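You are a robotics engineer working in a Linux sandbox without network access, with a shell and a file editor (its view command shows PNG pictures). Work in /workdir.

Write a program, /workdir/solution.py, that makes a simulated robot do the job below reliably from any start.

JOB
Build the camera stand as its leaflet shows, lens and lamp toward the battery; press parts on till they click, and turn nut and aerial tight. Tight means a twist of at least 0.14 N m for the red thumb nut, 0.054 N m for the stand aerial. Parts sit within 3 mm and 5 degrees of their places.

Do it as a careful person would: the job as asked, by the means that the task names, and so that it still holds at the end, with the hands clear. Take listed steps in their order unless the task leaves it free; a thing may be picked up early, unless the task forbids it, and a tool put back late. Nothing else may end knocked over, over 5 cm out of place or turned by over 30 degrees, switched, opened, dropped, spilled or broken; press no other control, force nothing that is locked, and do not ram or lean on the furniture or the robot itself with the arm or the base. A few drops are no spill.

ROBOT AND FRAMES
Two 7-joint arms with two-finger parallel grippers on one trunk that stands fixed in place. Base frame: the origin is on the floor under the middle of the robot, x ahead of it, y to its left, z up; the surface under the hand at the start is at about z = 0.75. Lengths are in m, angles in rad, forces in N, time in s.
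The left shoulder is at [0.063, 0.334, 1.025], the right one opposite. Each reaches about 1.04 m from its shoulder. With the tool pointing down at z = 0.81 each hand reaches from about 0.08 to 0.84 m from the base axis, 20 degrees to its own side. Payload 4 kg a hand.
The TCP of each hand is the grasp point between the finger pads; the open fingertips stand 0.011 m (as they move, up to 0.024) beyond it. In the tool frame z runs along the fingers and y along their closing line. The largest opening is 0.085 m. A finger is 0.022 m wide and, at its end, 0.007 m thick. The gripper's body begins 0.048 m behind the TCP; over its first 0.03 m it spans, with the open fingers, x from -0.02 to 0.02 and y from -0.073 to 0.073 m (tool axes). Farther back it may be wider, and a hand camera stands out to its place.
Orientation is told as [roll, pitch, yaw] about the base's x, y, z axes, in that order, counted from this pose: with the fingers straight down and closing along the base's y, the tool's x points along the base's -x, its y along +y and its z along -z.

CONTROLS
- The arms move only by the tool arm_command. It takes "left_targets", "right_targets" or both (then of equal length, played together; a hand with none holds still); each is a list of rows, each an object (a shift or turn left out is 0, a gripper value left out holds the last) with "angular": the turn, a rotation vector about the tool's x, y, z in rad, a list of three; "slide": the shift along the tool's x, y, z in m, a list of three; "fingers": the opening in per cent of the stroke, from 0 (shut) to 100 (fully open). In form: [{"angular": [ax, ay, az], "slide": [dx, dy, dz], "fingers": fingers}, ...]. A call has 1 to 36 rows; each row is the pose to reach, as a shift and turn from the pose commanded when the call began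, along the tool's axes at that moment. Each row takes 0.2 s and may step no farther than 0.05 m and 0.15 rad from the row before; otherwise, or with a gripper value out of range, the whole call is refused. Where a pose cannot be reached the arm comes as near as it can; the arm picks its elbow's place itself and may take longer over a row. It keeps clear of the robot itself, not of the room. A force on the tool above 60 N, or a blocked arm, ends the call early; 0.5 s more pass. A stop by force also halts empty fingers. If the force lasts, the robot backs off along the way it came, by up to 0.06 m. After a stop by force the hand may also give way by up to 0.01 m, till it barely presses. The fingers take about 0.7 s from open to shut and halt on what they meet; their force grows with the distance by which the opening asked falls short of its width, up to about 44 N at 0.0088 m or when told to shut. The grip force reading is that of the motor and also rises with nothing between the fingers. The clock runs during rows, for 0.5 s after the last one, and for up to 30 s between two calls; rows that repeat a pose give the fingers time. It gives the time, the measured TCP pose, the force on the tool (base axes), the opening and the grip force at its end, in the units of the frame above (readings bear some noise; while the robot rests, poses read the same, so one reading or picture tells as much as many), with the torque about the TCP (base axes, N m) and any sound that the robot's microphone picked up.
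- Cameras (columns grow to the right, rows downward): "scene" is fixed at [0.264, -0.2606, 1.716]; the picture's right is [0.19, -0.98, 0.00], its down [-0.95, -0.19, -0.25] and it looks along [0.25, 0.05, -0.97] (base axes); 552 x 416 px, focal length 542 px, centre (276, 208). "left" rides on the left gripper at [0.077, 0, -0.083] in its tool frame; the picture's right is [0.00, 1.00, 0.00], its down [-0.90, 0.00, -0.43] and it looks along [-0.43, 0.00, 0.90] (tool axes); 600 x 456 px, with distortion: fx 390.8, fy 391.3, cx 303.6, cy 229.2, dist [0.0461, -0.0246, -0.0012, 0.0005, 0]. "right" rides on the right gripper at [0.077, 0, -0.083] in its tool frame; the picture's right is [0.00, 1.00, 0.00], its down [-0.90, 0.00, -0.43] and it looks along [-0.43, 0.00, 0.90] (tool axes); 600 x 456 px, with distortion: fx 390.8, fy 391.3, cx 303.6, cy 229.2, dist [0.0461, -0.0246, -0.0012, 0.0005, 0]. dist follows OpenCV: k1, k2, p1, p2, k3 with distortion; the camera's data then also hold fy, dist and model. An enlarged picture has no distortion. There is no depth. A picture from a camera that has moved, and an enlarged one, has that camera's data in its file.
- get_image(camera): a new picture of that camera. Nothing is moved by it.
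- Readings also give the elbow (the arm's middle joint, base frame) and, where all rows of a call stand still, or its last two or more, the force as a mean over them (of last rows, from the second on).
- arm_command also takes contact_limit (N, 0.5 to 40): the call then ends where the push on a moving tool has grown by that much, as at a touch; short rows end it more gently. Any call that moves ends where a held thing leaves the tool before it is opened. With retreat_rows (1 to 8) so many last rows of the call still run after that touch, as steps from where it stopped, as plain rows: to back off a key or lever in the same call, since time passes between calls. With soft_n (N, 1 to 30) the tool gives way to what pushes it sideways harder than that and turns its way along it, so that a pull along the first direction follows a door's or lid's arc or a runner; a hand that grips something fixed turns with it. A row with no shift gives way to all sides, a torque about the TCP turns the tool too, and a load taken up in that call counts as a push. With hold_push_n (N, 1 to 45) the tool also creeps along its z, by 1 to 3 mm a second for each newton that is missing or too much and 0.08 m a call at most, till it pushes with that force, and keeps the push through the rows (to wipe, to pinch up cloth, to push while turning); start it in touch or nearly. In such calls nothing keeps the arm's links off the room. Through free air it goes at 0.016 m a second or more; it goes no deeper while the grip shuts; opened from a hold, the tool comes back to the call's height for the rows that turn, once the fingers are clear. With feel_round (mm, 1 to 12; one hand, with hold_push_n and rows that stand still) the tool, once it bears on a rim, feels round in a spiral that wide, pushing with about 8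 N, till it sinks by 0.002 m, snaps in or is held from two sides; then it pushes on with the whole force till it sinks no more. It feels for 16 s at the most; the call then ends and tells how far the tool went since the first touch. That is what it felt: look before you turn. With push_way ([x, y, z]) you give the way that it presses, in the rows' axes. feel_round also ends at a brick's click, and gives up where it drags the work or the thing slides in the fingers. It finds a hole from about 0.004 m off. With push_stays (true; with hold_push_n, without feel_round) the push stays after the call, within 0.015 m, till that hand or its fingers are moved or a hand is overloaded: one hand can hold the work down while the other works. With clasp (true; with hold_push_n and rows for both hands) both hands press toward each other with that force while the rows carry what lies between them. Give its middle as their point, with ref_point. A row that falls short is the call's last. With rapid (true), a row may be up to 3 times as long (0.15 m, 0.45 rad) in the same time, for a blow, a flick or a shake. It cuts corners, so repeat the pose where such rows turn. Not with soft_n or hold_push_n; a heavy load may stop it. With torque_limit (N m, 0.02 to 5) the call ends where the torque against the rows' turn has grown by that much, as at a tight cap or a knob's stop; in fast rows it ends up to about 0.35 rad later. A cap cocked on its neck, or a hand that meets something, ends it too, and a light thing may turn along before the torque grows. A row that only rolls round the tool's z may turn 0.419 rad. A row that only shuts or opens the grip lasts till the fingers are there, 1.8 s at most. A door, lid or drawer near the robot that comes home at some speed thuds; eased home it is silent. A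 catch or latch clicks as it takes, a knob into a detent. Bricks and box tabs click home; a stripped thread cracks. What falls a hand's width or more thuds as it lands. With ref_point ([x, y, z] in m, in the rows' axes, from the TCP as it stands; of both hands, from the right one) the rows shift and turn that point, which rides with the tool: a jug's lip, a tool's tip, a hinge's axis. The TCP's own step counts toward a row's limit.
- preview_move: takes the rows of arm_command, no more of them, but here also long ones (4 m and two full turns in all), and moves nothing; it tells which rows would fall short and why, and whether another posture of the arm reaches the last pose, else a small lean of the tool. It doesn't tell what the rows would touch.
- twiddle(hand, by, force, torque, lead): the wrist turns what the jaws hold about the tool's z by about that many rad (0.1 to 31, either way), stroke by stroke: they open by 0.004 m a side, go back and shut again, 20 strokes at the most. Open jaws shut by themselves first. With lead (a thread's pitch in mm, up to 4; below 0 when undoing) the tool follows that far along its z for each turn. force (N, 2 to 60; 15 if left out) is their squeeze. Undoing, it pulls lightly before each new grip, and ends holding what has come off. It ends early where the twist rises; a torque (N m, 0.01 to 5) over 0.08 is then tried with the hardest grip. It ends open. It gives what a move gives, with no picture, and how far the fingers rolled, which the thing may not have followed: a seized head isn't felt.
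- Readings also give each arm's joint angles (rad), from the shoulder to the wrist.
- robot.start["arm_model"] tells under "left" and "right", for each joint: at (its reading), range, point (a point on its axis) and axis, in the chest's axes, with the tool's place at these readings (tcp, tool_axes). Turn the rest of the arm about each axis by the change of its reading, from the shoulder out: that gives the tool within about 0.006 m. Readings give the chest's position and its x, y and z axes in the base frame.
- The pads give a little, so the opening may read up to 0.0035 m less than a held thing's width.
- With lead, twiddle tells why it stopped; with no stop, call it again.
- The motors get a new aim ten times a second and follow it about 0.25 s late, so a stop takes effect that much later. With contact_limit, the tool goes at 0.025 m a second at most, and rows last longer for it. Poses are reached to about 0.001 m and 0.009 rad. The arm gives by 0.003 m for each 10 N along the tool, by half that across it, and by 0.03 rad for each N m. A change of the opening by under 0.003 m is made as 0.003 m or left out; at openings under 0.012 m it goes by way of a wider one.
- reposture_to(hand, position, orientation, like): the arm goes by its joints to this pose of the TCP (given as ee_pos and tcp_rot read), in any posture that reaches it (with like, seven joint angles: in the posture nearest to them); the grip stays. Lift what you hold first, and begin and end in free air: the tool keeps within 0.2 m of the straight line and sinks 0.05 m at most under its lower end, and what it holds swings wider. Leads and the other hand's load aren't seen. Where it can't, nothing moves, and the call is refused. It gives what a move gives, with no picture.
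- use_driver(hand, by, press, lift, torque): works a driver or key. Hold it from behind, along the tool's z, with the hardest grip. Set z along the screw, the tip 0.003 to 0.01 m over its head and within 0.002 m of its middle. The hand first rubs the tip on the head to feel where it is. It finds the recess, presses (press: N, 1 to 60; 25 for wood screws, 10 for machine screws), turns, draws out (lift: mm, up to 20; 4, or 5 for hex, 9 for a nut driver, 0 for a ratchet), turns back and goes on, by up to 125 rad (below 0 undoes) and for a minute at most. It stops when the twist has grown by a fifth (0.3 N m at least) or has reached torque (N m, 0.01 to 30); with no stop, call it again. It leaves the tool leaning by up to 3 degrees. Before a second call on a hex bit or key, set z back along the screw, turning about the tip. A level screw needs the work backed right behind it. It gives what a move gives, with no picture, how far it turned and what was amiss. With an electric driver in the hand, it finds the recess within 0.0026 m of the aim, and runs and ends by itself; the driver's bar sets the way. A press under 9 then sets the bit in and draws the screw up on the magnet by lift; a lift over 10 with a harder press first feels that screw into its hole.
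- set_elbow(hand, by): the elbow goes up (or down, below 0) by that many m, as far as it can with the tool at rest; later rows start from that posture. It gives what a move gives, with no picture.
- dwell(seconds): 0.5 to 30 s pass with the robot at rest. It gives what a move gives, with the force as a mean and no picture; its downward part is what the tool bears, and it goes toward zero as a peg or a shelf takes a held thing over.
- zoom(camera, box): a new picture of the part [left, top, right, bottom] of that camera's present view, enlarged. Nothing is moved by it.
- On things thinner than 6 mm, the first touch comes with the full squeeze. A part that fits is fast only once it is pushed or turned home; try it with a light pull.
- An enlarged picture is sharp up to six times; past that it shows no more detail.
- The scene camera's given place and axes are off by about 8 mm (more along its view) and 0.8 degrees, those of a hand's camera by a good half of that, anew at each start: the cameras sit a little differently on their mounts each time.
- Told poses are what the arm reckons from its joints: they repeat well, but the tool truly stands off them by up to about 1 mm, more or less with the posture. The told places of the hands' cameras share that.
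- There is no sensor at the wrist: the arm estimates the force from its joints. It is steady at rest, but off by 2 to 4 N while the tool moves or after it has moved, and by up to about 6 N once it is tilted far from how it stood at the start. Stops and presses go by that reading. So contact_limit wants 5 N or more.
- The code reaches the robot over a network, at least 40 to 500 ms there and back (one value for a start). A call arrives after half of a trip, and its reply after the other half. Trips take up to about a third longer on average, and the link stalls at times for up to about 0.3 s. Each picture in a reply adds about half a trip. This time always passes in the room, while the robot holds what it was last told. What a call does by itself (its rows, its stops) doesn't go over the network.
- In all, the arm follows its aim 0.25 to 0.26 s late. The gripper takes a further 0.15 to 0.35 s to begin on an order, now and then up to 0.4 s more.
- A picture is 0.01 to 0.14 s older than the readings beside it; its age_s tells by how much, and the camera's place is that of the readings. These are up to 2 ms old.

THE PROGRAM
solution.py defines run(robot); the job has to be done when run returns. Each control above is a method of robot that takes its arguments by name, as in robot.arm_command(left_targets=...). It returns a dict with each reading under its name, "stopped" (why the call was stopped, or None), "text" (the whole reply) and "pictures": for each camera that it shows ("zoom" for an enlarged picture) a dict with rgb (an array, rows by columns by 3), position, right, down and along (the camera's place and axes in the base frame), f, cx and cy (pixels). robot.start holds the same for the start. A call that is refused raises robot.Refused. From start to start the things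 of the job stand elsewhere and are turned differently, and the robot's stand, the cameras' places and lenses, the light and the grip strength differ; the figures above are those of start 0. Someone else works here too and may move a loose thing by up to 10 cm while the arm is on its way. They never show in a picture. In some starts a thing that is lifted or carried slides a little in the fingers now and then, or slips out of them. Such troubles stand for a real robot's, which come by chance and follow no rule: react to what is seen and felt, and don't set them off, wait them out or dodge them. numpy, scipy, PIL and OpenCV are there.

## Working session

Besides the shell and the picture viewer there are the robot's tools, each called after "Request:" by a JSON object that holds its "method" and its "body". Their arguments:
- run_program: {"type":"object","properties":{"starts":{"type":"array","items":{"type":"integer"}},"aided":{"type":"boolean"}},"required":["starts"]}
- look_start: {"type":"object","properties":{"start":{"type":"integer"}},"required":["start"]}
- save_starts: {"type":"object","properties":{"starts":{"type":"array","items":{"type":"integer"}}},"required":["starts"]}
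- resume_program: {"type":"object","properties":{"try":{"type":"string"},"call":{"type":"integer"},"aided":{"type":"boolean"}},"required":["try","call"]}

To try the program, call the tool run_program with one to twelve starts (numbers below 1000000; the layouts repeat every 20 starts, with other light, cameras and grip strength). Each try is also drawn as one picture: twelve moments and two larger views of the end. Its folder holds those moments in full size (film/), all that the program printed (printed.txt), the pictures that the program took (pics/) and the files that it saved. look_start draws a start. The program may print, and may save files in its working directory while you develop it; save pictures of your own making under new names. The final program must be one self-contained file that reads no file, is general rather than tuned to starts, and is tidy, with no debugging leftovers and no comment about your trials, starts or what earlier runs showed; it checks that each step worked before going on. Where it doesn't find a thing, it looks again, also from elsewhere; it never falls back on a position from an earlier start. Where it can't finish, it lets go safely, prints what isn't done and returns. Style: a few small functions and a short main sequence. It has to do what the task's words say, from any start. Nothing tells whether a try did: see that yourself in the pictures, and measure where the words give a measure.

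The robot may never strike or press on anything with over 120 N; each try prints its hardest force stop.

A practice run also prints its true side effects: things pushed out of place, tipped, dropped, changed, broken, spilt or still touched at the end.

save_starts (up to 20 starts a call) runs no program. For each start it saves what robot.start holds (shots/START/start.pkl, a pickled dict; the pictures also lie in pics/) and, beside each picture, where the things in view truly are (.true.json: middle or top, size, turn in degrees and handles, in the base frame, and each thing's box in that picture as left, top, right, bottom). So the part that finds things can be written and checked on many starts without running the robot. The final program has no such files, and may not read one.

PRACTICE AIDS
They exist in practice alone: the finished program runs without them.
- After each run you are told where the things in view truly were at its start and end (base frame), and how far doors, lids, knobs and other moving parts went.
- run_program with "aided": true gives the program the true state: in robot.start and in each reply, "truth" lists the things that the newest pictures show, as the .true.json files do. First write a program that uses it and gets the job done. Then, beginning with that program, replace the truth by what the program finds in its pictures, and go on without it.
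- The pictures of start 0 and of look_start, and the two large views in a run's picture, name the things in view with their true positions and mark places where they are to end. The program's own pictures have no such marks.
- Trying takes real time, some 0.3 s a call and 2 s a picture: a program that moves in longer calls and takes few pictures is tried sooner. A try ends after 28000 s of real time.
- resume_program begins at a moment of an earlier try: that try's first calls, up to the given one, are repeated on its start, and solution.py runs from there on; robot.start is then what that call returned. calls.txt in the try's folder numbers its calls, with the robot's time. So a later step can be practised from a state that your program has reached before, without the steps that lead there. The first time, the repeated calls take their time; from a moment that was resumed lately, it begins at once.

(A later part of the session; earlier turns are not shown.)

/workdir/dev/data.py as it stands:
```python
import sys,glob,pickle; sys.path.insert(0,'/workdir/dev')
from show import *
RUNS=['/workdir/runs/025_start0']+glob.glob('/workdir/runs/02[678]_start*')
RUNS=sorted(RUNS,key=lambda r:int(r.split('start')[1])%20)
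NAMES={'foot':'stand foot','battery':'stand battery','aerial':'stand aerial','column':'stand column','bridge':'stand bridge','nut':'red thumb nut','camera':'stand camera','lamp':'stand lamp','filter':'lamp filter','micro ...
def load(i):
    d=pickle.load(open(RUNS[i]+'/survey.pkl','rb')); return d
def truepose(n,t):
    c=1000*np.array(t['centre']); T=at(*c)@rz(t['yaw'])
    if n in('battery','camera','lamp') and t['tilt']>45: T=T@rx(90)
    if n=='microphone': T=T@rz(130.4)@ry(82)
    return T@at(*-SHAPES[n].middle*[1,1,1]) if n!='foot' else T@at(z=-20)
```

```bash
cd /workdir && cat src/7_bench.py src/6_plan.py
```

```text
# ---------------------------------------------------------------- the workplace

OVERVIEW = at(400, -380, 1080) @ rz(25) @ DOWN
STATIONS = [at(x, y, 1080 - 1.5 * lean) @ rz(yaw) @ ry(lean) @ DOWN for x, y, yaw, lean in (
    (340, -470, 0, 0), (540, -470, 10, 0), (540, -470, 90, 0), (670, -440, 175, 20), (670, -160, 195, 20),
    (500, -100, 270, 0), (450, -330, 190, 0), (520, -200, 90, 0), (380, -150, 50, 0), (480, -270, 25, 0))]
TOWARD_ROBOT = rz(-88)
# The share of its contour that has to show for a thing to count as seen.
SEEN = 0.45


class Bench:
    """What is known about the table and the things on it, and the right arm's ways over them."""

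    def __init__(self, robot):
        self.reach = Reach(robot.start)
        self.arm = Arm(robot, "right", self.reach)
        self.clutter, self.beyond, self.things, self.mounted = np.zeros(MAP, np.float32), True, {}, {}
        self.load = self.grip = self.seated = None
        self.done, self.misses, self.tip, self.doubtful, self.calibrated = 0, 0, TIPPED, True, False
        self.inspected, self.fallen, self.mistaken = set(), {}, collections.defaultdict(list)
        self.failed_aims, self.failed_grips, self.cleared = [], collections.Counter(), collections.Counter()
        self.random = np.random.default_rng(0)
        self.mount("foot", HERE)

    def mount(self, name, T):
        """Counts a part to the stand from now on, at pose T in the foot's frame; or no longer, if T is None."""
        self.mounted = {part: place for part, place in {**self.mounted, name: T}.items() if place is not None}
        SHAPES["stand"] = Shape(*[piece.moved(place) for part, place in self.mounted.items()
                                  for piece in SHAPES[part].pieces], spacing=2)

    @property
    def lopsided(self):
        return "camera" in self.mounted and "lamp" not in self.mounted

    def frame(self, name):
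        """The frame in which a mounted part's pose is kept."""
        return self.things["stand"] @ (self.tip if self.lopsided and name in ("bridge", "camera") else HERE)

    def place(self, name):
        if name == self.load:
            return self.arm.tool @ inv(self.grip.pose)
        return self.frame(name) @ self.mounted[name] if name in self.mounted else self.things[name]

    def seat(self, name):
        return self.things["stand"] @ self.mounted[SEATS[name].parent] @ SEATS[name].pose

    def layout(self):
        """The poses of everything on the table, the stand's parts one by one."""
        names = [*self.things, *(self.mounted if self.things else ())]
        return {name: self.place(name) for name in names if name != "stand"}

    def ground(self, *without, built=()):
        """The map of the table without some things, and with the seats of the `built` parts already filled."""
        things = [(name, T) for name, T in self.layout().items() if name not in without]
        things += [(name, self.place("foot") @ BUILT[name]) for name in built]
        return Ground(self.clutter, self.reach.wall, things, self.failed_aims, self.failed_grips)

    def blockers(self, name, T):
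        return blockers(name, T, {**self.layout(), **({self.load: self.place(self.load)} if self.load else {})})

    def dropped(self):
        return self.load is not None and not self.arm.holds(self.grip.width)

    def lose(self, name):
        """Notes that a part has to be looked for round the place where it was last."""
        self.fallen[name] = middle(name, self.place(name))[:2]

    def load_points(self):
        return apply(inv(self.grip.pose), SHAPES[self.load].samples[::3, :3]) if self.load else np.zeros((0, 3))

    def travel(self, T):
        """Takes the hand and its load to T, over everything on the table and clear of the wall."""
        arm, ground, start = self.arm, self.ground(), self.arm.tool
        spin = wrap(heading(T) - heading(start))
        spin += 2 * np.pi * round((self.reach.posture(T)[6] - arm.reading("joint angles")[6] - spin) / 2 / np.pi)
        stations, way = [start, *map(ground.inward, (start, upright(start), upright(T), T)), T], [start]
        for A, B, turn in zip(stations, stations[1:], (0, 0, spin, 0, 0)):
            way += glide(A, B, turn, stride=30, twist=0.135) if max(*gap(A, B), abs(turn)) > 1 else []
        points = apply(np.array(way), np.r_[hand_points(round(arm.opening))[0], self.load_points()])
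        lifts = np.maximum(ground.under(points)[-1].max(-1) + 20, 0)
        if np.linalg.norm(T[:2, 3] - start[:2, 3]) > 80:
            tops = [corners(name, place)[:, 2].max() for name, place in self.things.items()
                    if name != "stand" and not self.load]
            lifts = np.maximum(lifts, max(tops, default=TABLE + 25) + 15 - points[..., 2].min(-1))
        heights = ndimage.maximum_filter1d(np.array(way)[:, 2, 3] + lifts, 5)
        way = [self.reach.drawn_in(at(z=height - A[2, 3]) @ A) for A, height in zip(way, heights)]
        try:
            arm.move(*way, *glide(way[-1], T, stride=14))
            if gap(arm.tool, T)[0] > 4 or gap(arm.tool, T)[1] > 2:
                raise Trouble("the arm fell short of its aim")
        except Trouble:
            self.failed_aims += [] if self.dropped() else [T]
            raise

    def outlook(self, name, T, views):
        """The best pose for a close look at a thing, from another side than in the views taken so far."""
        centre, size = middle(name, T), np.ptp(corners(name, T), axis=0).max()
        tools = np.array([at(*centre) @ rz(yaw) @ at(z=90 + 0.45 * size + extra) @ DOWN @ at(x=30)
                          for extra in (0, 70) for yaw in ROUND])
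        sight = np.linspace(MOUNT[:3, 3], (-30, 0, 80 + 0.45 * size), 30)
        ground = self.ground(name)
        prices = ground.hand_price(tools, 85) + ground.price(tools, sight) / 20 + reach_price(self.reach, tools)
        prices += np.repeat([0, 3], len(ROUND)) - 0.3 * tools[:, :3, 0] @ self.arm.tool[:3, 0]
        for view in views:
            prices += 1.5 * (1 + tools[:, :3, 0] @ view.tool[:3, 0]) ** 2
        return tools[prices.argmin()]

    def look_from(self, T):
        """Takes the hand to T, where empty fingers open out of the camera's way."""
        self.travel(T)
        if not self.load and self.arm.opening < 80:
            self.arm.open(85)

    def look_round(self, name, T, views):
        """One more close picture of a thing."""
        self.look_from(self.outlook(name, T, views))
        return views + [self.arm.close_up(corners(name, T), 15)]

    def match(self, view, name, T):
        """The pose near T in which a picture shows a resting thing, and the share of its contour found there."""
        seen, found = fit([view], SHAPES[name], T, reaches=COARSE, blockers=self.blockers(name, T))
        return seen, found * (gap(seen, T)[0] < 6)

    def glance(self, name, points=None):
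        """Looks for a resting thing, or at some points near it, from where the hand is. Notes its pose if it shows."""
        view = self.arm.close_up(corners(name, self.place(name)) if points is None else points)
        if name == "camera" and self.lopsided:
            stand, home = self.things["stand"], self.mounted[name]
            self.tip = max((TIPPED, HERE), key=lambda tip: self.match(view, name, stand @ tip @ home)[1])
        T, found = self.match(view, name, self.place(name))
        if found > SEEN and name == "foot":
            self.things["stand"] = T
        elif found > SEEN and name in self.mounted:
            T, slender = inv(self.frame(name)) @ T, SAME_AFTER.get(name, 360) <= 90
            self.mount(name, pose(T[:3, 3], turn_of(self.mounted[name])) if slender else T)
        elif found > SEEN:
            self.things[name] = T
        return found > SEEN

    def sight(self, name):
        """Makes sure that a thing is where it was, and gives its exact pose."""
        if name in self.mounted and name != "foot":
            self.glance("foot")
        if not self.glance(name):
            raise Trouble(f"the {name} is not where it was")
        return self.place(name)

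    def inspect(self, name):
        """Looks at a loose part from near by, and from more sides until it is clear which way it lies."""
        T, views, fallen = self.things[name], [], name in self.fallen
        for count in (1, 2, 3):
            views = self.look_round(name, T, views)
            if count == 3 or not fallen:
                seen, found, clear = attitude(views, name, T, ANYHOW if fallen else ON_TABLE, self.blockers(name, T))
                if found > SEEN and clear:
                    break
        if found < SEEN + 0.1 * fallen:
            self.mistaken[name].append(T)
            self.fallen.setdefault(name, T[:2, 3])
            raise Trouble(f"the {name} is not where it should be")
        self.things[name] = turned_like(name, seen, T)
        self.inspected.add(name)

    def calibrate(self, views):
        """Finds where the camera truly sits on the hand, by looking at the stand's foot from all round."""
        trials = []
        for _, guess in Survey(views).options("stand", {})[:4]:
            for View.correction in (HERE, at(7), at(-7), at(0, 7), at(0, -7)):
                trials.append((*fit(views, SHAPES["stand"], guess, reaches=(12,) + FROM_AFAR, calibrate=True),
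                               View.correction))
        T, found, View.correction = max(trials, key=lambda trial: trial[1], default=(None, 0, HERE))
        if found < SEEN:
            raise Trouble("the stand's foot is not to be seen")
        close = []
        for _ in range(4):
            close = self.look_round("stand", T, close)
        T, found = fit(close + views, SHAPES["stand"], T, calibrate=True)
        if fit(close, SHAPES["stand"], T)[1] < SEEN:
            raise Trouble("the stand's foot is not where it was")
        self.calibrated = True

    def check_seat(self, name, survey):
        """Counts a part to the stand if the survey shows it in its seat, and otherwise not."""
        home = self.mounted.get(name, self.mounted[SEATS[name].parent] @ SEATS[name].pose)
        self.mount(name, home)
        height = survey.seated(name, self.place(name), self.blockers(name, self.place(name)))
        self.mount(name, None if height is None else at(z=height) @ home)

    def locate(self, name, survey, last):
        """Notes where the survey shows a loose thing."""
        T = survey.find(name, self.things, last, self.mistaken[name], self.fallen.get(name))
        if T is not None:
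            self.things[name] = turned_like(name, T, TOWARD_ROBOT if last is None else last)

    def survey(self):
        """Looks over the whole table and finds everything anew."""
        views = []
        for station in STATIONS:
            self.look_from(at(*self.random.uniform(-12, 12, 2)) @ station)
            views.append(self.arm.picture())
        if not self.calibrated:
            rough = Survey(views)
            self.reach.wall, self.clutter = rough.right_edge(), rough.clutter({})
            self.calibrate(views)
        survey, last = Survey(views, [self.load_points()] if self.load else [], self.beyond), self.things
        stand = survey.find("stand", {}, last.get("stand"))
        if stand is None:
            raise Trouble("the stand is not to be seen")
        self.things = {"stand": stand}
        for name in ORDER[self.done:]:
            if name != self.load and SEATS[name].parent in self.mounted:
                self.check_seat(name, survey)
        loose = [name for name in RESTS if name not in ("stand", *self.mounted, self.load)]
        for name in [name for name in loose if name not in self.fallen]:
            self.locate(name, survey, last.get(name))
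        for name in [name for name in loose if name in ORDER and name not in self.things]:
            self.fallen.setdefault(name, last.get(name, self.things.get("rack", stand))[:2, 3])
            self.locate(name, survey, last.get(name))
        self.clutter, self.beyond, self.reach.wall = survey.clutter(self.things), survey.beyond, survey.right_edge()
        self.inspected, self.doubtful = set(), False

# ---------------------------------------------------------------- planning

@functools.lru_cache
def hand_points(opening):
    """Points all over the hand (tool frame), and which of them belong to the pads."""
    groups = []
    for width, depth, z0, z1, x, y in hand_boxes(opening):
        step = 7 if depth < 10 else 14
        axes = [np.linspace(low, high, int((high - low) / step) + 2) for low, high in
                ((x - width / 2, x + width / 2), (y - depth / 2, y + depth / 2), (z0, z1))]
        grid = np.stack(np.meshgrid(*axes, indexing="ij"), -1)
        skin = np.ones(grid.shape[:3], bool)
        skin[1:-1, 1:-1, 1:-1] = False
        groups.append(np.c_[grid[skin], np.full(skin.sum(), depth < 10)])
    points = np.vstack(groups)
    return points[:, :3], points[:, 3] > 0


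class Ground:
    """A map of how high things stand on the table, grown by several margins, and the wall beside it."""

    MARGINS, PRICES = (0, 2.5, 5, 10, 20), np.array([100, 3, 1.5, 1, 0.5])

    def __init__(self, clutter, wall, things, failed_aims, failed_grips):
        heights, self.wall, self.failed_aims, self.failed_grips = clutter.copy(), wall, failed_aims, failed_grips
        for name, T in things:
            for solid in SHAPES[name].solids:
                points = apply(T, solid.corners)
                heights = np.maximum(heights, footprint(points) * np.float32(points[:, 2].max() - TABLE))
        self.levels = np.array([cv2.dilate(heights + margin * (heights > 0), disc(margin)) for margin in self.MARGINS])

    def under(self, points):
        """How far each point lies under the map, for each margin."""
        row, column = cells(points)
        return self.levels[:, row, column] + np.float32(TABLE - points[..., 2])

    def price(self, poses, points):
        """What it costs to have the points at each of the poses: 0 with room to spare, 100 or more on a clash."""
        points = apply(np.array(poses), points)
        aside = points[..., 1].min(-1) - self.wall
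        return self.PRICES @ (self.under(points).max(-1) > 0.5) + 100 * (aside < 5) + 3 * (aside < 30)

    def hand_price(self, tools, opening):
        """The same for the hand. Poses that are like one at which the arm did not arrive cost more."""
        tools, (points, pads) = np.array(tools), hand_points(opening)
        prices = np.maximum(self.price(tools, points[~pads]), 0.6 * self.price(tools, points[pads]))
        for aim in self.failed_aims:
            prices += 5 * np.exp(-np.square((tools - aim) / [0.8, 0.8, 0.8, 200]).sum((1, 2)))
        return prices + 100 * (apply(tools, points)[..., 2] < TABLE + np.where(pads, 0.5, 5)).any(-1)

    def inward(self, T):
        """The pose, moved as far from the wall as an upright hand needs to turn."""
        return at(y=max(0, self.wall + 125 - T[1, 3])) @ T

    def spots(self, near, count=6):
        """Free places on the table where a part can be put down, the roomiest and nearest first."""
        spots = np.array([at(x, y, TABLE) for x in range(340, 660, 20) for y in range(-560, -60, 20)])
        places, found = spots[:, :2, 3], []
        prices = np.linalg.norm(places - near[:2], axis=1) / 200 + np.linalg.norm(places - [500, -300], axis=1) / 200
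        for diameter in (40, 80, 130, 190):
            prices += self.price(spots, np.c_[ring(diameter, 40), np.full(40, diameter / 8)]) * 2 / diameter
        for _ in range(count):
            found.append(spots[prices.argmin()])
            prices[np.linalg.norm(places - found[-1][:2, 3], axis=1) < 70] = np.inf
        return found


# At which turns of the hand (degrees) each part may be gripped, how high above its underside the fingertips are
# in a grip from above, and at what height a slanting or sideways grip aims.
ROUND, SQUARE = range(0, 360, 30), (0, 90, 180, 270)
GRIPS = {
    "battery": (SQUARE, 24, 24), "aerial": (ROUND, 26, 30), "column": (SQUARE, 56, 58), "bridge": (SQUARE, 2.5, 5),
    "nut": (ROUND, 3.5, 8), "camera": (SQUARE, 22, 26), "lamp": (SQUARE, 24, 28), "filter": (SQUARE, 44.5, 46),
    "microphone": (SQUARE, 42, 44),
}
LEANS = (0, 35, -35, 55, -55, 90, -90, 125, -125, 145, -145, 180)
# At these leans the hand camera would see nothing of a held part but its top.
END_ON = {"microphone": (35, 55)}

# The leaflet's steps in their order. Each part goes on a parent, at a pose in that one's frame, in one of some
# turns, and is held at one of some turns of the hand. It meets its seat `entry` mm above that pose, and slides on
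# freely until `touch` mm are left.
Seat = collections.namedtuple("Seat", "parent pose turns holds entry touch")
SEATS = {
    "battery": Seat("foot", at(0, -36, 20), (0,), SQUARE, 16, 3),
    "aerial": Seat("foot", at(58, -36, 20), ROUND, ROUND, 7.6, 3.2),
    "column": Seat("foot", at(0, 20, 20), (0,), SQUARE, 20, 1),
    "bridge": Seat("column", at(z=85), (0,), SQUARE, 24, 0),
    "nut": Seat("column", at(z=95), ROUND, ROUND, 14, 7.3),
    "camera": Seat("bridge", at(-58, 0, 10), (0,), (90, 270), 8.7, 2),
    "lamp": Seat("bridge", at(58, 0, 10), (0,), (90, 270), 15, 2),
    "filter": Seat("lamp", at(0, -14.6, 11.6), (0,), SQUARE, 40, 0),
    "microphone": Seat("camera", at(0, 0, 34), ROUND, SQUARE, 14, 1),
}
ORDER, BUILT = list(SEATS), {"foot": HERE}
for _name, _seat in SEATS.items():
    BUILT[_name] = BUILT[_seat.parent] @ _seat.pose
# The nut may leave the bridge some play. It then tips over the column's edge while the camera is alone on it.
TIPPED = at(-12, 20, 105) @ ry(-5.3) @ at(12, -20, -105)
# For a thread: its pitch (mm), the twist to ask for (N m) and the least turn (rad) in which it can run home.
THREADS = {"aerial": (0.75, 0.11, 12), "nut": (1.0, 0.35, 28)}
# For a part that clicks: the hardest push (N) to give it while it is still gripped.
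CLICKS = {"battery": 34, "column": 34, "camera": 0, "lamp": 0, "microphone": 0}

BACK_OFF, REGRIP, IMPOSSIBLE = at(z=-65), 6, 50
Grip = collections.namedtuple("Grip", "pose width opening price mounts")
Move = collections.namedtuple("Move", "price grip target final")


def suits(tools, tilt=0.15):
    """Whether the fingers close on a nearly level line and the hand leans no more than the table allows."""
    slant = np.degrees(np.arctan2(tools[..., 2, 0], -tools[..., 2, 2]))
    return (np.abs(tools[..., 2, 1]) < tilt) & (slant > -44) & (slant < 58)


def aims(name):
    """Places for the fingertips in a part's frame, each with a price and whether the part can be mounted from it."""
    turns, upright, sideways = GRIPS[name]
    for turn, lean in itertools.product(turns, [lean for lean in LEANS if lean not in END_ON.get(name, ())]):
        aim = at(z=sideways if lean else upright) @ rz(turn) @ ry(lean) @ DOWN
        yield aim @ at(z=10 if lean else 0), 0, turn in SEATS[name].holds
    for rest, turn in itertools.product(rests(name), SQUARE):
        length, width, height = np.ptp(corners(name, rz(-turn) @ rest), axis=0)
        ways = [(share, 0, 0) for share in (-0.36, -0.2, 0, 0.2, 0.36)] + [(0, 0, -35), (0, 0, 55)]
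        for share, skew, lean in ways + [(0, -12, 0), (0, 12, 0)] * int(width > 2 * length):
            aim = inv(rest) @ rz(turn + skew) @ at(share * min(length, 100), 0, max(height - 28, 0)) @ ry(lean) @ DOWN
            yield aim, 6 + 10 * abs(share) + abs(skew) / 3 + abs(lean) / 30, False


def grips(name):
    """The ways to hold a part, each with the tool's pose in the part's frame. None has the pads on a step."""
    for aim, price, mounts in aims(name):
        x, y, z = apply(inv(aim), SHAPES[name].samples[:, :3]).T
        held, near = [y[(np.abs(x) < 11 + margin) & (z < margin)] for margin in (-2.5, 3)]
        if not len(held) or np.ptp(near) > min(np.ptp(held) + 2, 65):
            continue
        tips, width = aim @ at(y=(near.min() + near.max()) / 2), np.ptp(near)
        lacks = [(1.5 + 11 * abs(T[2, 0]) - T[2, 3]) / -T[2, 2] for T in np.array(rests(name) + [HERE]) @ tips
                 if suits(T)]
        for spare, risk in ((18, 0), (7, 5)) if lacks else ():
            yield Grip(tips @ at(z=-max(0, *lacks) - fingertip(width)), width, round(width) + spare,
                       price + risk + 3 * (width < 6), mounts)


def reach_price(reach, *stages):
    room = reach.room(*stages)
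    return np.where(room < 0.03, 100, 0) + 16 * (0.5 - room) ** 2


def grip_prices(ground, reach, places, grip):
    """What it costs to have the open hand round a part at each of its places, and to come and go there."""
    tools, prices = np.array(places) @ grip.pose, np.full(len(places), np.inf)
    fitting = suits(tools, 0.65)
    if fitting.any():
        tools = tools[fitting]
        prices[fitting] = reach_price(reach, tools, tools @ BACK_OFF, at(z=90) @ tools) + np.max(
            [ground.hand_price(tools @ at(z=-back), grip.opening) for back in (0, 30, 65)], axis=0)
        prices[fitting] += 25 * np.maximum(np.abs(tools[:, 2, 1]) - 0.15, 0)
    prices[prices > IMPOSSIBLE] = np.inf
    return prices + grip.price / 2 + ground.failed_grips[grip.pose.tobytes()] ** 2


def mount_prices(ground, reach, name, seats, grip):
    """What it costs to mount a part from this grip in each of its seats. A thread needs room to turn."""
    upright, possible = grip.pose[2, 2] < -0.97, grip.mounts
    if name in THREADS and possible:
        sweep = [seats[0] @ rz(turn) @ grip.pose for turn in range(0, 180, 10)]
        possible = upright and ground.hand_price(sweep, round(grip.width) + 8).max() < IMPOSSIBLE
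    return grip_prices(ground, reach, seats, grip) + 15 * (not upright) if possible else np.full(len(seats), np.inf)


def stopovers(ground, name, near):
    """Poses in which a part can be left on the table between two grips, and a price for those that are unsteady."""
    poses = np.array([spot @ rz(yaw) @ rest for spot in ground.spots(near) for yaw in ROUND for rest in rests(name)])
    sizes = np.array([np.ptp(corners(name, rest), axis=0) for rest in rests(name)])
    prices = np.resize(5 * (sizes[:, :2].min(1) < 0.15 * sizes[:, 2]), len(poses))
    free = ground.price(at(z=1) @ poses, SHAPES[name].samples[::4, :3]) < 3
    return poses[free], prices[free]


def takings(ground, reach, name, source, mounted=False):
    """The grips by which a part can be taken where it is, and their prices."""
    priced = [(grip, (mount_prices(ground, reach, name, [source], grip) if mounted else
                      grip_prices(ground, reach, [source], grip))[0]) for grip in grips(name)]
    return [(grip, price) for grip, price in priced if price < np.inf]


def cheapest(source, starts, prices, targets, finals=0):
    """The cheapest move from one of the priced grips to one of the targets, or None. Long ways cost a little."""
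    ways = [np.dot(gap(source, target), [1 / 400, 1 / 150]) for target in targets]
    moves = [Move(price + extra + way, grip, target, number < finals) for (grip, price), row in zip(starts, prices)
             for number, (target, way, extra) in enumerate(zip(targets, ways, row)) if extra < np.inf]
    return min(moves, key=lambda move: move.price, default=None)


def move_aside(ground, reach, name, source, starts):
    """The cheapest move of a part to a free place."""
    stops, unsteady = stopovers(ground, name, middle(name, source))
    return cheapest(source, starts, [grip_prices(ground, reach, stops, grip) + unsteady for grip, _ in starts], stops)


def move_on(ground, reach, name, source, starts, seats, dearest=0):
    """The first of the cheapest row of moves that brings a part into one of its seats, or None.

    The later moves keep to grips that cost no more than `dearest`.
    """
    mounting = [mount_prices(ground, reach, name, seats, grip) for grip, _ in starts]
    direct = cheapest(source, starts, mounting, seats, len(seats))
    if not starts or (direct and direct.price < 2 * REGRIP):
        return direct
    ways = [grip for grip, _ in starts] + [grip for grip in grips(name) if grip.price <= dearest]
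    stops, unsteady = stopovers(ground, name, middle(name, source))
    prices = mounting = np.array([mount_prices(ground, reach, name, seats, grip) for grip in ways])
    stopping = np.array([grip_prices(ground, reach, stops, grip) for grip in ways])
    for _ in range(5):
        onward = (stopping + prices.min(1)[:, None])[len(starts):].min(0)
        prices = np.c_[mounting, stopping + REGRIP + unsteady + onward]
    move = cheapest(source, starts, prices, [*seats, *stops], len(seats))
    return move if move or dearest else move_on(ground, reach, name, source, starts, seats, 8)
```

```bash
cd /workdir && cat src/1_geometry.py; cat dev/tail.py; cat mk.sh; cat dev/resume.py; ls; ls runs | tail -20
```

```text
import collections
import functools
import itertools
import random

import cv2
import numpy as np
from scipy import ndimage
from scipy.spatial.transform import Rotation

# ---------------------------------------------------------------- geometry
# Poses are 4 x 4 matrices. Lengths are in millimetres throughout; only the calls to the robot use metres.

TABLE = 750.0
inv = np.linalg.inv


def pose(shift=(0, 0, 0), turn=(0, 0, 0)):
    T = np.eye(4)
    T[:3, :3] = cv2.Rodrigues(np.array(turn, float))[0]
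    T[:3, 3] = shift
    return T


def at(x=0.0, y=0.0, z=0.0):
    return pose((x, y, z))


def rx(degrees):
    return pose(turn=(np.radians(degrees), 0, 0))


def ry(degrees):
    return pose(turn=(0, np.radians(degrees), 0))


def rz(degrees):
    return pose(turn=(0, 0, np.radians(degrees)))


def turn_of(T):
    return Rotation.from_matrix(T[:3, :3]).as_rotvec()


def apply(T, points):
    """The points (n x 3) as seen from outside the frame T, or outside each of a stack of frames."""
    return points @ np.swapaxes(T[..., :3, :3], -1, -2) + T[..., None, :3, 3]


def unit(v):
    return v / np.maximum(np.linalg.norm(v, axis=-1, keepdims=True), 1e-12)


def gap(A, B):
    """The distance (mm) and the angle (degrees) between two poses."""
    return np.linalg.norm(A[:3, 3] - B[:3, 3]), np.degrees(np.linalg.norm(turn_of(inv(A) @ B)))


def wrap(angle):
    return (angle + np.pi) % (2 * np.pi) - np.pi


def heading(T):
    """The compass direction (rad) of a tool's closing line."""
    return np.arctan2(-T[0, 1], T[1, 1])


HERE = np.eye(4)
DOWN = ry(180)




# ================= dev logging
import pickle, time, traceback, inspect as _inspect
np.set_printoptions(precision=1, suppress=True, linewidth=220)
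RESUME = globals().get('RESUME')
LOG, STAT, B = [], dict(elbow=999.0, calls=0), [None]
TN = {'foot':'stand foot','stand':'stand foot','battery':'stand battery','aerial':'stand aerial','column':'stand column','bridge':'stand bridge','nut':'red thumb nut','camera':'stand camera','lamp':'stand lamp','filter':'lamp filter','microphone':'plug-in microphone'}
TRUTH, MARKS = {}, []
import builtins, io
_LOGF = io.StringIO()
def print(*a, **k):
    builtins.print(*a, **k, file=_LOGF)
    if a and str(a[0]).startswith(('Trouble', 'The ', 'Not', 'END', 'PROBE')): builtins.print(str(' '.join(map(str, a)))[:130])
def _who():
    return '/'.join(f.function for f in _inspect.stack(0)[2:7][::-1] if (f.function[0] not in '_<' or f.function == '<lambda>') and f.function not in ('glance', 'match', 'rows', 'follow', 'carry', 'step', 'attempt', 'run', 'call'))
def _name(shape): return next(n for n, s in SHAPES.items() if s is shape)
def _save():
    pickle.dump(dict(log=LOG, corr=View.correction, marks=MARKS, start=STAT.get('start')), open('views.pkl', 'wb'))
def _keep(v, tag, items):
    if not hasattr(v, 'jpg'): v.jpg = cv2.imencode('.jpg', v.rgb, [cv2.IMWRITE_JPEG_QUALITY, 90, cv2.IMWRITE_JPEG_SAMPLING_FACTOR, cv2.IMWRITE_JPEG_SAMPLING_FACTOR_444])[1]
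    LOG.append(dict(tag=tag, png=v.jpg, f=v.f, c=v.centre, told=v.told, items=items, opening=B[0].arm.opening, mounted=dict(B[0].mounted), things=dict(B[0].things), load=B[0].load, truth=dict(TRUTH)))
    return len(LOG) - 1
_fit = fit
def fit(views, shape, T, *a, **k):
    T2, s = _fit(views, shape, T, *a, **k)
    who = _who()
    if 'held_pose' in who:
        STAT.setdefault('grips', []).append((s, T2, T)); return T2, s
    return _log_fit(views, shape, T, T2, s, who, k)
_held = held_pose
def held_pose(view, shape, T, pads):
    T2, s = _held(view, shape, T, pads)
    return _log_fit([view], shape, T, T2, s, _who(), {})
def _log_fit(views, shape, T, T2, s, who, k):
    if 'find' not in who and 'inspect' not in who and not (k.get('calibrate') and len(views) == len(STATIONS)) and 'lambda' not in who:
        n = _name(shape); D = inv(T) @ T2; e = ''
        if TN.get(n) in TRUTH: e = 'true-err %s' % (apply(T2, (SHAPES['foot'] if n == 'stand' else shape).middle[None])[0] - 1000 * np.array(TRUTH[TN[n]]['centre']))
        print('   see#%d' % _keep(views[0], who, [(n, T2)]), who, n, D[:3, 3], np.degrees(turn_of(D)), round(float(s), 2), e, 'apart %.1f' % views[0].apart(corners(n, T), corners(n, T2)) if 'check_grip' in who else '')
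    if 'inspect' in who: STAT.setdefault('alts', []).append((s, T2, views))
    return T2, s
_insp = Bench.inspect
def _inspect_(self, name):
    STAT['alts'] = []; T0 = self.things[name]
    try: _insp(self, name)
    finally:
        for k in (1, 2, 3):
            A = sorted([x for x in STAT['alts'] if len(x[2]) == k], key=lambda x: -x[0])
            if A: print('   inspect#%d' % _keep(A[0][2][-1], 'inspect', [(name, A[0][1])]), name, k, [round(float(x[0]), 2) for x in A[:4]], np.array(gap(A[0][1], T0)), 'up', A[0][1][2, :3])
Bench.inspect = _inspect_
_call = Arm.call
def _call_(self, control, **k):
    r = _call(self, control, **k); STAT['calls'] += 1
    for t in self.reply.get('truth', []): TRUTH[t['name']] = t
    if self.side == 'right':
        b = B[0]; d = 1000 * self.reading('elbow')[1] - b.reach.wall
        if b.calibrated: STAT['elbow'] = min(STAT['elbow'], d)
        if d < 110 and b.calibrated: print('   !elbow', round(d), self.tool[:3, 3], self.reading('joint angles'))
        special = control != 'arm_command' or 'hold_push_n' in k
        if special or r or self.reply.get('heard'):
            e = ''
            if b.load and 'stand' in b.things: e = (inv(b.seat(b.load)) @ b.place(b.load))[:3, 3] if SEATS[b.load].parent in b.mounted else ''
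            if len(e) and np.abs(e).max() > 60: e = 'z %.1f' % (corners(b.load, b.place(b.load))[:, 2].min() - TABLE)
            print('   t%d' % self.reply['t'], _who(), {x: y for x, y in k.items() if x in ('hold_push_n', 'feel_round', 'torque')} or '', e if len(e) else self.tool[:3, 3], 'F', self.reading('ft_force'), 'w', round(self.opening, 1), self.reply.get('fingers rolled', ''), (r or '').replace('stopped in row','row').replace('the force on the tool changed by as much as was asked; the','touch')[:70].replace(' (right hand)',''), self.reply.get('heard') or '')
    return r
Arm.call = _call_
for _m in ('picture', 'close_up'):
    def _wrap(f):
        def g(self, *a, **k):
            rob = self.robot
            class R:
                def __getattr__(s, n):
                    def h(**kk):
                        r = getattr(rob, n)(**kk)
                        for t in r.get('truth', []): TRUTH[t['name']] = t
                        if r.get('heard'): print('   heard', r['heard'])
                        return r
                    return h
            self.robot = R()
            try: return f(self, *a, **k)
            finally: self.robot = rob
        return g
    setattr(Arm, _m, _wrap(getattr(Arm, _m)))
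_binit = Bench.__init__
def _binit_(self, robot): B[0] = self; _binit(self, robot)
Bench.__init__ = _binit_
_sinit = Survey.__init__
def _sinit_(self, views, *a): STAT['views'] = views; _sinit(self, views, *a)
Survey.__init__ = _sinit_
_survey = Bench.survey
def _survey_(self):
    old = dict(self.things); STAT['views'] = []
    try: _survey(self)
    finally:
        ids = [_keep(v, 'survey', list(self.things.items())) for v in STAT['views']]
        if LOG: LOG[-1]['clutter'] = self.clutter
    print('  survey t%d' % self.arm.reply['t'], '#', ids[:1], 'wall', self.reach.wall, 'missing', [n for n in RESTS if n not in self.things and n not in self.mounted and n != self.load],
          'moved', {n: np.array(gap(T, old[n])) for n, T in self.things.items() if n in old and np.linalg.norm(middle(n, T) - middle(n, old[n])) > 4},
          'off', {n: round(e) for n, T in self.things.items() if TN.get(n) in TRUTH and n != 'stand' and (e := np.linalg.norm(middle(n, T) - 1000 * np.array(TRUTH[TN[n]]['centre']))) > 3})
Bench.survey = _survey_
_travel = Bench.travel
def _travel_(self, T):
    try: _travel(self, T)
    finally:
        q, a = self.reach.posture(T), self.arm.reading('joint angles'); g = gap(self.arm.tool, T)
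        if g[0] > 2 or g[1] > 1 or abs(q[6] - a[6]) > 0.7: print('   !travel', _who(), T[:3, 3], np.array(g), 'q', a * 10, 'model', q * 10)
Bench.travel = _travel_
_carry = carry
def carry(bench, name, move):
    sl = lambda t: round(np.degrees(np.arctan2(t[2, 0], -t[2, 2])))
    print('==', name, 't%d' % bench.arm.reply['t'], 'MOUNT' if move.final else 'move', 'price %.1f' % move.price, 'grip %.0f/%d *%d' % (move.grip.width, move.grip.opening, move.grip.price), 'slant', sl(bench.place(name) @ move.grip.pose), sl(move.target @ move.grip.pose), bench.place(name)[:3, 3], '->', move.target[:3, 3])
    _carry(bench, name, move)
_check = check_grip
def check_grip(bench):
    G = bench.grip.pose; STAT['grips'] = []; r = _check(bench)
    if G is not bench.grip.pose: D = inv(bench.grip.pose) @ G; print('   SLID', inv(bench.grip.pose)[:3, 3] - inv(G)[:3, 3], np.degrees(turn_of(D)), 'found', round(float(STAT['grips'][0][0]), 2), round(float(max(g[0] for g in STAT['grips'])), 2), r)
    return r
_step = step
import zlib, os
def step(bench):
    d = {k: v for k, v in vars(bench).items() if k not in ('arm', 'reach', 'grip')}
    d['grip'] = tuple(bench.grip) if bench.grip else None
    MARKS.append((bench.arm.reply['t'], zlib.compress(pickle.dumps((d, bench.reach.wall, View.correction, bench.arm.clicked)))))
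    print('-- mark', len(MARKS) - 1, 't%.1f' % bench.arm.reply['t'], 'real', round(time.time() - STAT['t0']))
    _step(bench)
_ready = get_ready
def get_ready(robot, bench):
    if RESUME is None: return _ready(robot, bench)
    d, bench.reach.wall, View.correction, bench.arm.clicked = pickle.loads(zlib.decompress(RESUME['mark']))
    vars(bench).update(d); bench.grip = Grip(*d['grip']) if d['grip'] else None; bench.mount('foot', HERE)
_run = run
def run(robot):
    t0 = STAT['t0'] = time.time()
    if RESUME is not None:
        robot.start = {**RESUME['start'], **{k: v for k, v in robot.start.items() if k != 'pictures'}}
    STAT['start'] = {k: v for k, v in robot.start.items() if k != 'truth'}
    try: _run(robot)
    except Exception: traceback.print_exc(file=__import__('sys').stdout); traceback.print_exc(file=_LOGF)
    finally: _save()
    print('END t', B[0].arm.reply['t'], 'elbow', round(STAT['elbow']), 'calls', STAT['calls'], 'pics', len(LOG), 'real', round(time.time() - t0))
    for n, T in B[0].mounted.items(): print('  ', n, (inv(BUILT[n]) @ T)[:3, 3], round(np.degrees(heading(T)), 1), end='')
    print()
    if 'stand foot' in TRUTH:
        F = TRUTH['stand foot']; S = at(*1000 * np.array(F['centre'])) @ rz(F['yaw']) @ at(z=-20)
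        for n in ORDER:
            t = TRUTH.get(TN[n])
            if t: print('TRUE', n, apply(inv(S @ BUILT[n]), 1000 * np.array([t['centre']]))[0] - SHAPES[n].middle, (t['yaw'] - F['yaw'] + 180) % 360 - 180, t['tilt'])
    open('log.txt', 'w').write(_LOGF.getvalue())
#!/bin/bash
# usage: mk.sh [dev/tail.py ...]
cd /workdir; cat src/[1-8]*.py "$@" > solution.py
# usage: resume.py RUN MARK  -> builds solution.py that goes on from that mark; prints the call number
import sys,glob,pickle,base64,zlib,os
run=glob.glob(f'/workdir/runs/{sys.argv[1]}*')[0]; d=pickle.load(open(run+'/views.pkl','rb')); t,mark=d['marks'][int(sys.argv[2])]
start=dict(d['start']); import numpy as np
start['pictures']={k:{**v,'rgb':np.zeros_like(v['rgb'])} for k,v in start['pictures'].items()}
blob=base64.b64encode(zlib.compress(pickle.dumps(dict(start=start,mark=mark))))
open('/workdir/tmp/resume_head.py','w').write(f"\nimport pickle,zlib,base64\nRESUME=pickle.loads(zlib.decompress(base64.b64decode({blob!r})))\n")
os.system('cd /workdir; ./mk.sh tmp/resume_head.py dev/tail.py '+' '.join(sys.argv[3:]))
calls=[l.split() for l in open(run+'/calls.txt') if l.split() and l.split()[0].isdigit()]
print(os.path.basename(run),'t',t,[' '.join(c) for c in calls if abs(float(c[1])-t)<0.35])
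dev
mk.sh
pics
runs
shots
solution.py
src
src_old
src_old2
src_old3
src_old4
src_old5
start0
tmp
042_start4
043_start0
043_start12
043_start2
043_start9
044_start15
045_start15
046_start2
046_start9
047_start12
047_start13
047_start16
047_start17
047_start18
047_start19
047_start2
047_start9
048_start37
048_start38
049_start18
```

```bash
cd /workdir && grep -n "^-- mark\|^==\|Trouble\|!travel\|!elbow" runs/048_start37/log.txt | cut -c1-220 | sed -n 1,200p | awk 'NR>1' | tail -n 150 | head -n 70; cat tmp/plan.py; cat tmp/sub.py
```

```text
142:-- mark 23 t1026.8 real 1377
144:   !travel take_stock/survey/look_from [ 346.9 -476.3 1080. ] [0.7 0.3] q [-14.    0.9 -10.   17.  -30.6 -13.9   3.8] model [  8.2   1.7  14.7  17.2  -1.8  14.1 -24.6]
145:   !travel take_stock/survey/look_from [ 549.  -480.6 1080. ] [0.7 0.3] q [ -7.3   6.3  -9.   10.8 -26.6 -16.3   1.4] model [ -0.6   5.2   4.4  10.9  -2.1  15.7 -25.2]
146:   !travel take_stock/survey/look_from [ 536.1 -478.4 1080. ] [0.7 0.3] q [ -8.5   7.2 -12.3  11.3 -24.6 -17.   13.8] model [ -2.9   4.6  -0.   11.5   0.   15.3 -12.8]
148:   !travel take_stock/survey/look_from [ 668.8 -432.9 1050. ] [0.8 0.2] q [ -6.4   6.5  -9.1  12.2 -25.4 -11.6  28.4] model [-1.8  5.1 -0.  12.3 -0.3 10.6  1. ]
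149:   !travel take_stock/survey/look_from [ 663.5 -170.8 1050. ] [ 4.8 20.7] q [  2.2   8.5  -1.2   5.5 -30.5 -17.5 -30.6] model [ 2.6  5.3 -0.  11.9  0.  10.7 -0. ]
150:Trouble: the arm fell short of its aim.
151:-- mark 24 t1068.1 real 1412
153:   !travel take_stock/survey/look_from [ 337.7 -477.2 1080. ] [0.9 0.3] q [-15.5   0.9 -11.4  17.1 -30.5 -14.    4. ] model [  9.    1.7  15.8  17.3  -1.7  14.1 -24.4]
154:   !travel take_stock/survey/look_from [ 530.2 -468.1 1080. ] [0.6 0.4] q [ -7.9   6.   -9.9  11.7 -26.6 -16.1   0.9] model [ -0.    4.7   4.8  11.8  -2.1  15.4 -25.3]
155:   !travel take_stock/survey/look_from [ 535.2 -465.9 1080. ] [1.5 0.3] q [ -8.5   7.3 -13.   11.5 -24.3 -17.2  13.2] model [ -2.7   4.5  -0.   11.7   0.   15.3 -13. ]
157:   !travel take_stock/survey/look_from [ 662.8 -429.4 1050. ] [0.7 0.4] q [ -6.3   6.1  -8.4  12.5 -26.  -11.3  28.6] model [-1.7  4.9 -0.  12.5 -0.3 10.5  0.9]
158:   !travel take_stock/survey/look_from [ 666.8 -169.5 1050. ] [ 4.3 20.8] q [  2.2   8.7  -1.1   5.1 -30.6 -17.7 -30.6] model [ 2.6  5.4 -0.  11.8  0.  10.8 -0. ]
159:Trouble: the arm fell short of its aim.
160:-- mark 25 t1109.0 real 1446
162:   !travel take_stock/survey/look_from [ 343.1 -459.7 1080. ] [1.  0.2] q [-15.2   0.8 -11.5  17.2 -30.7 -13.9   3.6] model [ 10.    1.7  16.1  17.4  -1.7  14.1 -25. ]
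163:   !travel take_stock/survey/look_from [ 538.6 -459.1 1080. ] [1.  0.5] q [ -7.5   6.2  -9.9  11.4 -26.4 -16.2   0.6] model [  0.1   4.8   4.7  11.6  -2.1  15.4 -25.5]
164:   !travel take_stock/survey/look_from [ 540.  -471.8 1080. ] [0.2 0.3] q [ -8.5   7.6 -13.3  11.3 -24.  -17.3  13.2] model [ -2.8   4.7  -0.   11.4   0.   15.3 -12.9]
166:   !travel take_stock/survey/look_from [ 672.9 -428.1 1050. ] [0.1 0.2] q [ -6.5   6.8  -9.6  12.1 -24.8 -11.8  28. ] model [-1.7  5.2 -0.  12.1 -0.3 10.6  0.9]
167:   !travel take_stock/survey/look_from [ 680.8 -161.  1050. ] [ 7.5 20.2] q [  2.3   9.   -1.2   4.4 -30.5 -17.9 -30.6] model [ 2.7  5.8  0.  11.1  0.  11.1 -0.1]
168:Trouble: the arm fell short of its aim.
169:-- mark 26 t1149.8 real 1479
171:   !travel take_stock/survey/look_from [ 346.2 -470.1 1080. ] [0.5 0. ] q [-14.5   0.9 -10.7  17.  -30.6 -13.9   3.7] model [  8.8   1.7  15.2  17.2  -1.7  14.1 -24.8]
172:   !travel take_stock/survey/look_from [ 540.7 -463.1 1080. ] [1.5 0.3] q [ -7.4   6.1  -9.5  11.4 -26.6 -16.2   0.9] model [ -0.    4.9   4.6  11.5  -2.1  15.5 -25.5]
173:   !travel take_stock/survey/look_from [ 538.  -464.4 1080. ] [0.4 0.3] q [ -8.4   7.2 -12.7  11.5 -24.4 -17.   13.3] model [ -2.6   4.6  -0.   11.6   0.   15.3 -13.1]
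175:   !travel take_stock/survey/look_from [ 675.1 -429.6 1050. ] [0.5 0.1] q [ -6.8   7.2 -10.7  11.9 -24.  -12.2  27.6] model [-1.7  5.2 -0.  12.  -0.3 10.7  0.9]
176:   !travel take_stock/survey/look_from [ 660.8 -154.5 1050. ] [ 5.5 21.1] q [  2.4   8.5  -1.1   5.4 -30.6 -17.6 -30.6] model [ 2.9  5.3  0.  11.9  0.1 10.7 -0.4]
177:Trouble: the arm fell short of its aim.
178:-- mark 27 t1189.8 real 1510
180:   !travel take_stock/survey/look_from [ 350.3 -458.8 1080. ] [0.7 0.5] q [-13.9   0.9 -10.5  17.  -30.6 -14.    3.3] model [  9.3   1.7  15.3  17.3  -1.7  14.1 -25.1]
181:   !travel take_stock/survey/look_from [ 528.4 -461.3 1080. ] [0.7 0.3] q [ -7.7   5.7  -9.5  11.9 -26.8 -15.9   0.9] model [  0.2   4.6   4.9  12.   -2.1  15.3 -25.4]
182:   !travel take_stock/survey/look_from [ 551.5 -459.  1080. ] [1.2 0.2] q [ -7.9   7.4 -12.5  11.  -24.4 -17.1  13.3] model [ -2.5   4.9   0.   11.1   0.   15.5 -13.2]
184:   !travel take_stock/survey/look_from [ 661.6 -428.7 1050. ] [1.  0.3] q [ -6.2   6.1  -8.2  12.5 -26.2 -11.3  28.7] model [-1.7  4.9 -0.  12.6 -0.3 10.5  0.9]
185:   !travel take_stock/survey/look_from [ 679.4 -152.3 1050. ] [ 9.8 21. ] q [  2.5   9.2  -1.    4.1 -30.7 -18.2 -30.6] model [ 2.9  5.8  0.  11.   0.1 11.1 -0.3]
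186:Trouble: the arm fell short of its aim.
187:-- mark 28 t1230.1 real 1546
189:   !travel take_stock/survey/look_from [ 339.5 -476.4 1080. ] [1.2 0.2] q [-14.9   0.8 -10.8  17.1 -30.6 -13.9   4. ] model [  8.9   1.7  15.6  17.3  -1.7  14.1 -24.5]
190:   !travel take_stock/survey/look_from [ 547.2 -459.8 1080. ] [1.3 0.2] q [ -7.2   6.2  -9.5  11.2 -26.5 -16.2   0.7] model [ -0.1   5.    4.5  11.2  -2.1  15.6 -25.6]
191:   !travel take_stock/survey/look_from [ 534.4 -469.1 1080. ] [1.2 0.3] q [ -8.6   7.2 -12.8  11.6 -24.4 -17.   13.3] model [ -2.8   4.5   0.   11.7   0.   15.3 -13. ]
193:   !travel take_stock/survey/look_from [ 668.6 -429.7 1050. ] [0.2 0.3] q [ -6.9   7.  -10.5  12.3 -24.2 -12.   27.6] model [-1.7  5.1  0.  12.3 -0.3 10.6  0.9]
194:   !travel take_stock/survey/look_from [ 659.  -154.4 1050. ] [ 6.1 21.3] q [  2.5   8.4  -1.    5.5 -30.6 -17.5 -30.6] model [ 2.9  5.3 -0.  11.9  0.1 10.7 -0.4]
195:Trouble: the arm fell short of its aim.
196:-- mark 29 t1270.1 real 1591
198:   !travel take_stock/survey/look_from [ 342.7 -481.3 1080. ] [0.4 0.3] q [-14.    0.9  -9.8  17.  -30.6 -13.9   4.1] model [  8.2   1.7  14.9  17.2  -1.7  14.1 -24.4]
199:   !travel take_stock/survey/look_from [ 545.3 -481.6 1080. ] [1.  0.2] q [ -7.3   6.2  -8.9  11.  -26.7 -16.2   1.4] model [ -0.5   5.1   4.4  11.1  -2.1  15.6 -25.2]
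200:   !travel take_stock/survey/look_from [ 546.2 -469.7 1080. ] [0.5 0.2] q [ -8.1   7.2 -12.2  11.  -24.6 -17.   13.7] model [ -2.7   4.8  -0.   11.2   0.   15.4 -13. ]
202:   !travel take_stock/survey/look_from [ 680.3 -450.4 1050. ] [0.8 0.2] q [ -7.4   8.1 -12.2  11.6 -22.6 -12.9  27.4] model [-2.   5.5 -0.  11.6 -0.4 10.8  1.3]
203:   !travel take_stock/survey/look_from [ 678.2 -170.4 1050. ] [0.1 0.1] q [ -2.5   8.1 -12.   11.3 -22.3 -13.2  26.3] model [ 2.6  5.7 -0.  11.3 -0.  11.   0.1]
204:   !travel take_stock/survey/look_from [ 496.3 -101.7 1080. ] [111.6  43.3] q [ -0.5  10.9 -18.1   8.4 -18.1 -20.5  30.5] model [ 4.9  4.5 -0.  11.6 -0.  15.3 10.9]
205:Trouble: the arm fell short of its aim.
206:-- mark 30 t1305.4 real 1624
207:   !travel take_stock/survey/look_from [ 351.2 -468.5 1080. ] [1.  0.3] q [-14.9   1.3 -11.6  16.9 -30.2 -14.    3.1] model [  8.4   1.7  14.6  17.1  -1.8  14.1 -24.9]
208:   !travel take_stock/survey/look_from [ 534.2 -476.2 1080. ] [0.9 0.4] q [ -7.9   6.2  -9.9  11.4 -26.4 -16.2   0.9] model [ -0.3   4.8   4.7  11.6  -2.1  15.5 -25.2]
209:   !travel take_stock/survey/look_from [ 549.3 -476.6 1080. ] [0.3 0.1] q [ -8.3   7.7 -13.1  10.9 -23.9 -17.5  13.5] model [ -2.8   4.9  -0.   11.    0.   15.5 -12.9]
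211:   !travel take_stock/survey/look_from [ 661.  -445.1 1050. ] [0.6 0.3] q [ -7.6   7.4 -11.6  12.3 -23.4 -12.4  27.5] model [-2.   5.   0.  12.5 -0.4 10.5  1.3]
212:   !travel take_stock/survey/look_from [ 672.1 -158.7 1050. ] [0.6 0.3] q [ -2.2   7.7 -11.2  11.4 -23.  -12.8  26.4] model [ 2.8  5.6 -0.  11.4  0.1 10.9 -0.2]
213:   !travel take_stock/survey/look_from [ 507.4  -98.5 1080. ] [103.3  44.1] q [ -0.1  10.8 -17.8   7.9 -18.  -20.5  30.6] model [ 4.8  4.8 -0.  11.2 -0.  15.4 10.9]
214:Trouble: the arm fell short of its aim.
215:-- mark 31 t1344.6 real 1657
216:   !travel take_stock/survey/look_from [ 334.9 -472.1 1080. ] [0.5 0.4] q [-16.8   0.8 -12.6  17.2 -30.7 -13.9   4.1] model [  9.8   1.7  16.4  17.5  -1.7  14.1 -24.5]
217:   !travel take_stock/survey/look_from [ 547.6 -467.  1080. ] [1.2 0.2] q [ -7.5   6.5 -10.1  11.  -26.  -16.5   0.6] model [ -0.2   5.1   4.5  11.2  -2.1  15.6 -25.5]
218:   !travel take_stock/survey/look_from [ 551.  -473.1 1080. ] [0.7 0.2] q [ -8.2   7.8 -13.2  10.8 -23.8 -17.5  13.3] model [ -2.7   5.   -0.   10.9   0.   15.5 -13. ]
220:   !travel take_stock/survey/look_from [ 671.3 -437.7 1050. ] [0.4 0.3] q [ -6.7   6.9  -9.8  12.  -24.7 -11.9  28.1] model [-1.8  5.2  0.  12.1 -0.4 10.6  1.1]
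221:   !travel take_stock/survey/look_from [ 678.4 -168.5 1050. ] [ 4.7 20.6] q [  2.3   9.2  -1.    4.1 -30.6 -18.2 -30.6] model [ 2.6  5.7 -0.  11.3 -0.  11.   0. ]
222:Trouble: the arm fell short of its aim.
223:-- mark 32 t1386.8 real 1695
225:   !travel take_stock/survey/look_from [ 337.8 -460.2 1080. ] [0.3 0.2] q [-16.9   0.8 -13.1  17.3 -30.6 -13.9   3.6] model [ 10.6   1.7  16.8  17.5  -1.7  14.1 -24.9]
226:   !travel take_stock/survey/look_from [ 529.  -462.3 1080. ] [1.1 0.3] q [ -8.1   6.1 -10.5  11.8 -26.2 -16.1   0.4] model [  0.2   4.6   4.8  11.9  -2.1  15.3 -25.3]
227:   !travel take_stock/survey/look_from [ 538.  -462.1 1080. ] [1.4 0.1] q [ -8.5   7.8 -13.8  11.5 -23.7 -17.4  12.8] model [ -2.6   4.5  -0.   11.6   0.   15.3 -13.1]
229:   !travel take_stock/survey/look_from [ 658.2 -443.2 1050. ] [0.9 0.5] q [ -7.4   6.9 -10.7  12.4 -24.3 -12.   27.8] model [-2.   4.9  0.  12.6 -0.4 10.5  1.3]
import sys; sys.path.insert(0,'dev')
from data import *
import time
np.set_printoptions(precision=1,suppress=True,linewidth=200)
F={**pickle.load(open('tmp/found0.pkl','rb')),**pickle.load(open('tmp/found1.pkl','rb'))}
CAL=pickle.load(open('tmp/cal.pkl','rb'))
sl=lambda t: round(np.degrees(np.arctan2(t[2,0],-t[2,2])))
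for i in eval(sys.argv[1]):
    K,C,edge=F[i]; P={n:turned_like(n,T,TOWARD_ROBOT) for n,T in CAL[i][1].items()}; r=Reach(load(i)['start']); r.wall=edge; line=f'{i:2d}'; t0=time.time(); P0=dict(P)
    for n,s in SEATS.items():
        line+=f' |{n[:3]}'
        for k in range(5):
            g=Ground(C,edge,[(o,T) for o,T in P.items() if o!=n],[],collections.Counter()); seat=P[s.parent]@s.pose
            st=takings(g,r,n,P[n]); m=move_on(g,r,n,P[n],st,[seat@rz(t) for t in s.turns])
            if not m:
                line+=f' FAIL{len(st)}'; st=takings(Ground(C,edge,[(o,T) for o,T in P0.items() if o!=n],[],collections.Counter()),r,n,P[n]); line+=f' early {min([p for _,p in st],default=99):.0f}'; break
            line+=f' {m.price:.0f}'+('' if m.final and sl(m.target@m.grip.pose)==0 else f'({sl(P[n]@m.grip.pose)},{sl(m.target@m.grip.pose)})')+(f'*{m.grip.price:.0f}w{m.grip.width:.0f}' if m.grip.price else '')
            P[n]=m.target
            if m.final: break
        P[n]=seat
    print(line,f'  {time.time()-t0:.0f}s',flush=True)
def sub(path, old, new):
    path='/workdir/'+path; s=open(path).read(); assert s.count(old)==1,(path,old,s.count(old)); open(path,'w').write(s.replace(old,new))
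def between(path, a, b, new):
    path='/workdir/'+path; s=open(path).read(); i=s.index(a); j=s.index(b,i) if b else len(s); open(path,'w').write(s[:i]+new+s[j:])
```

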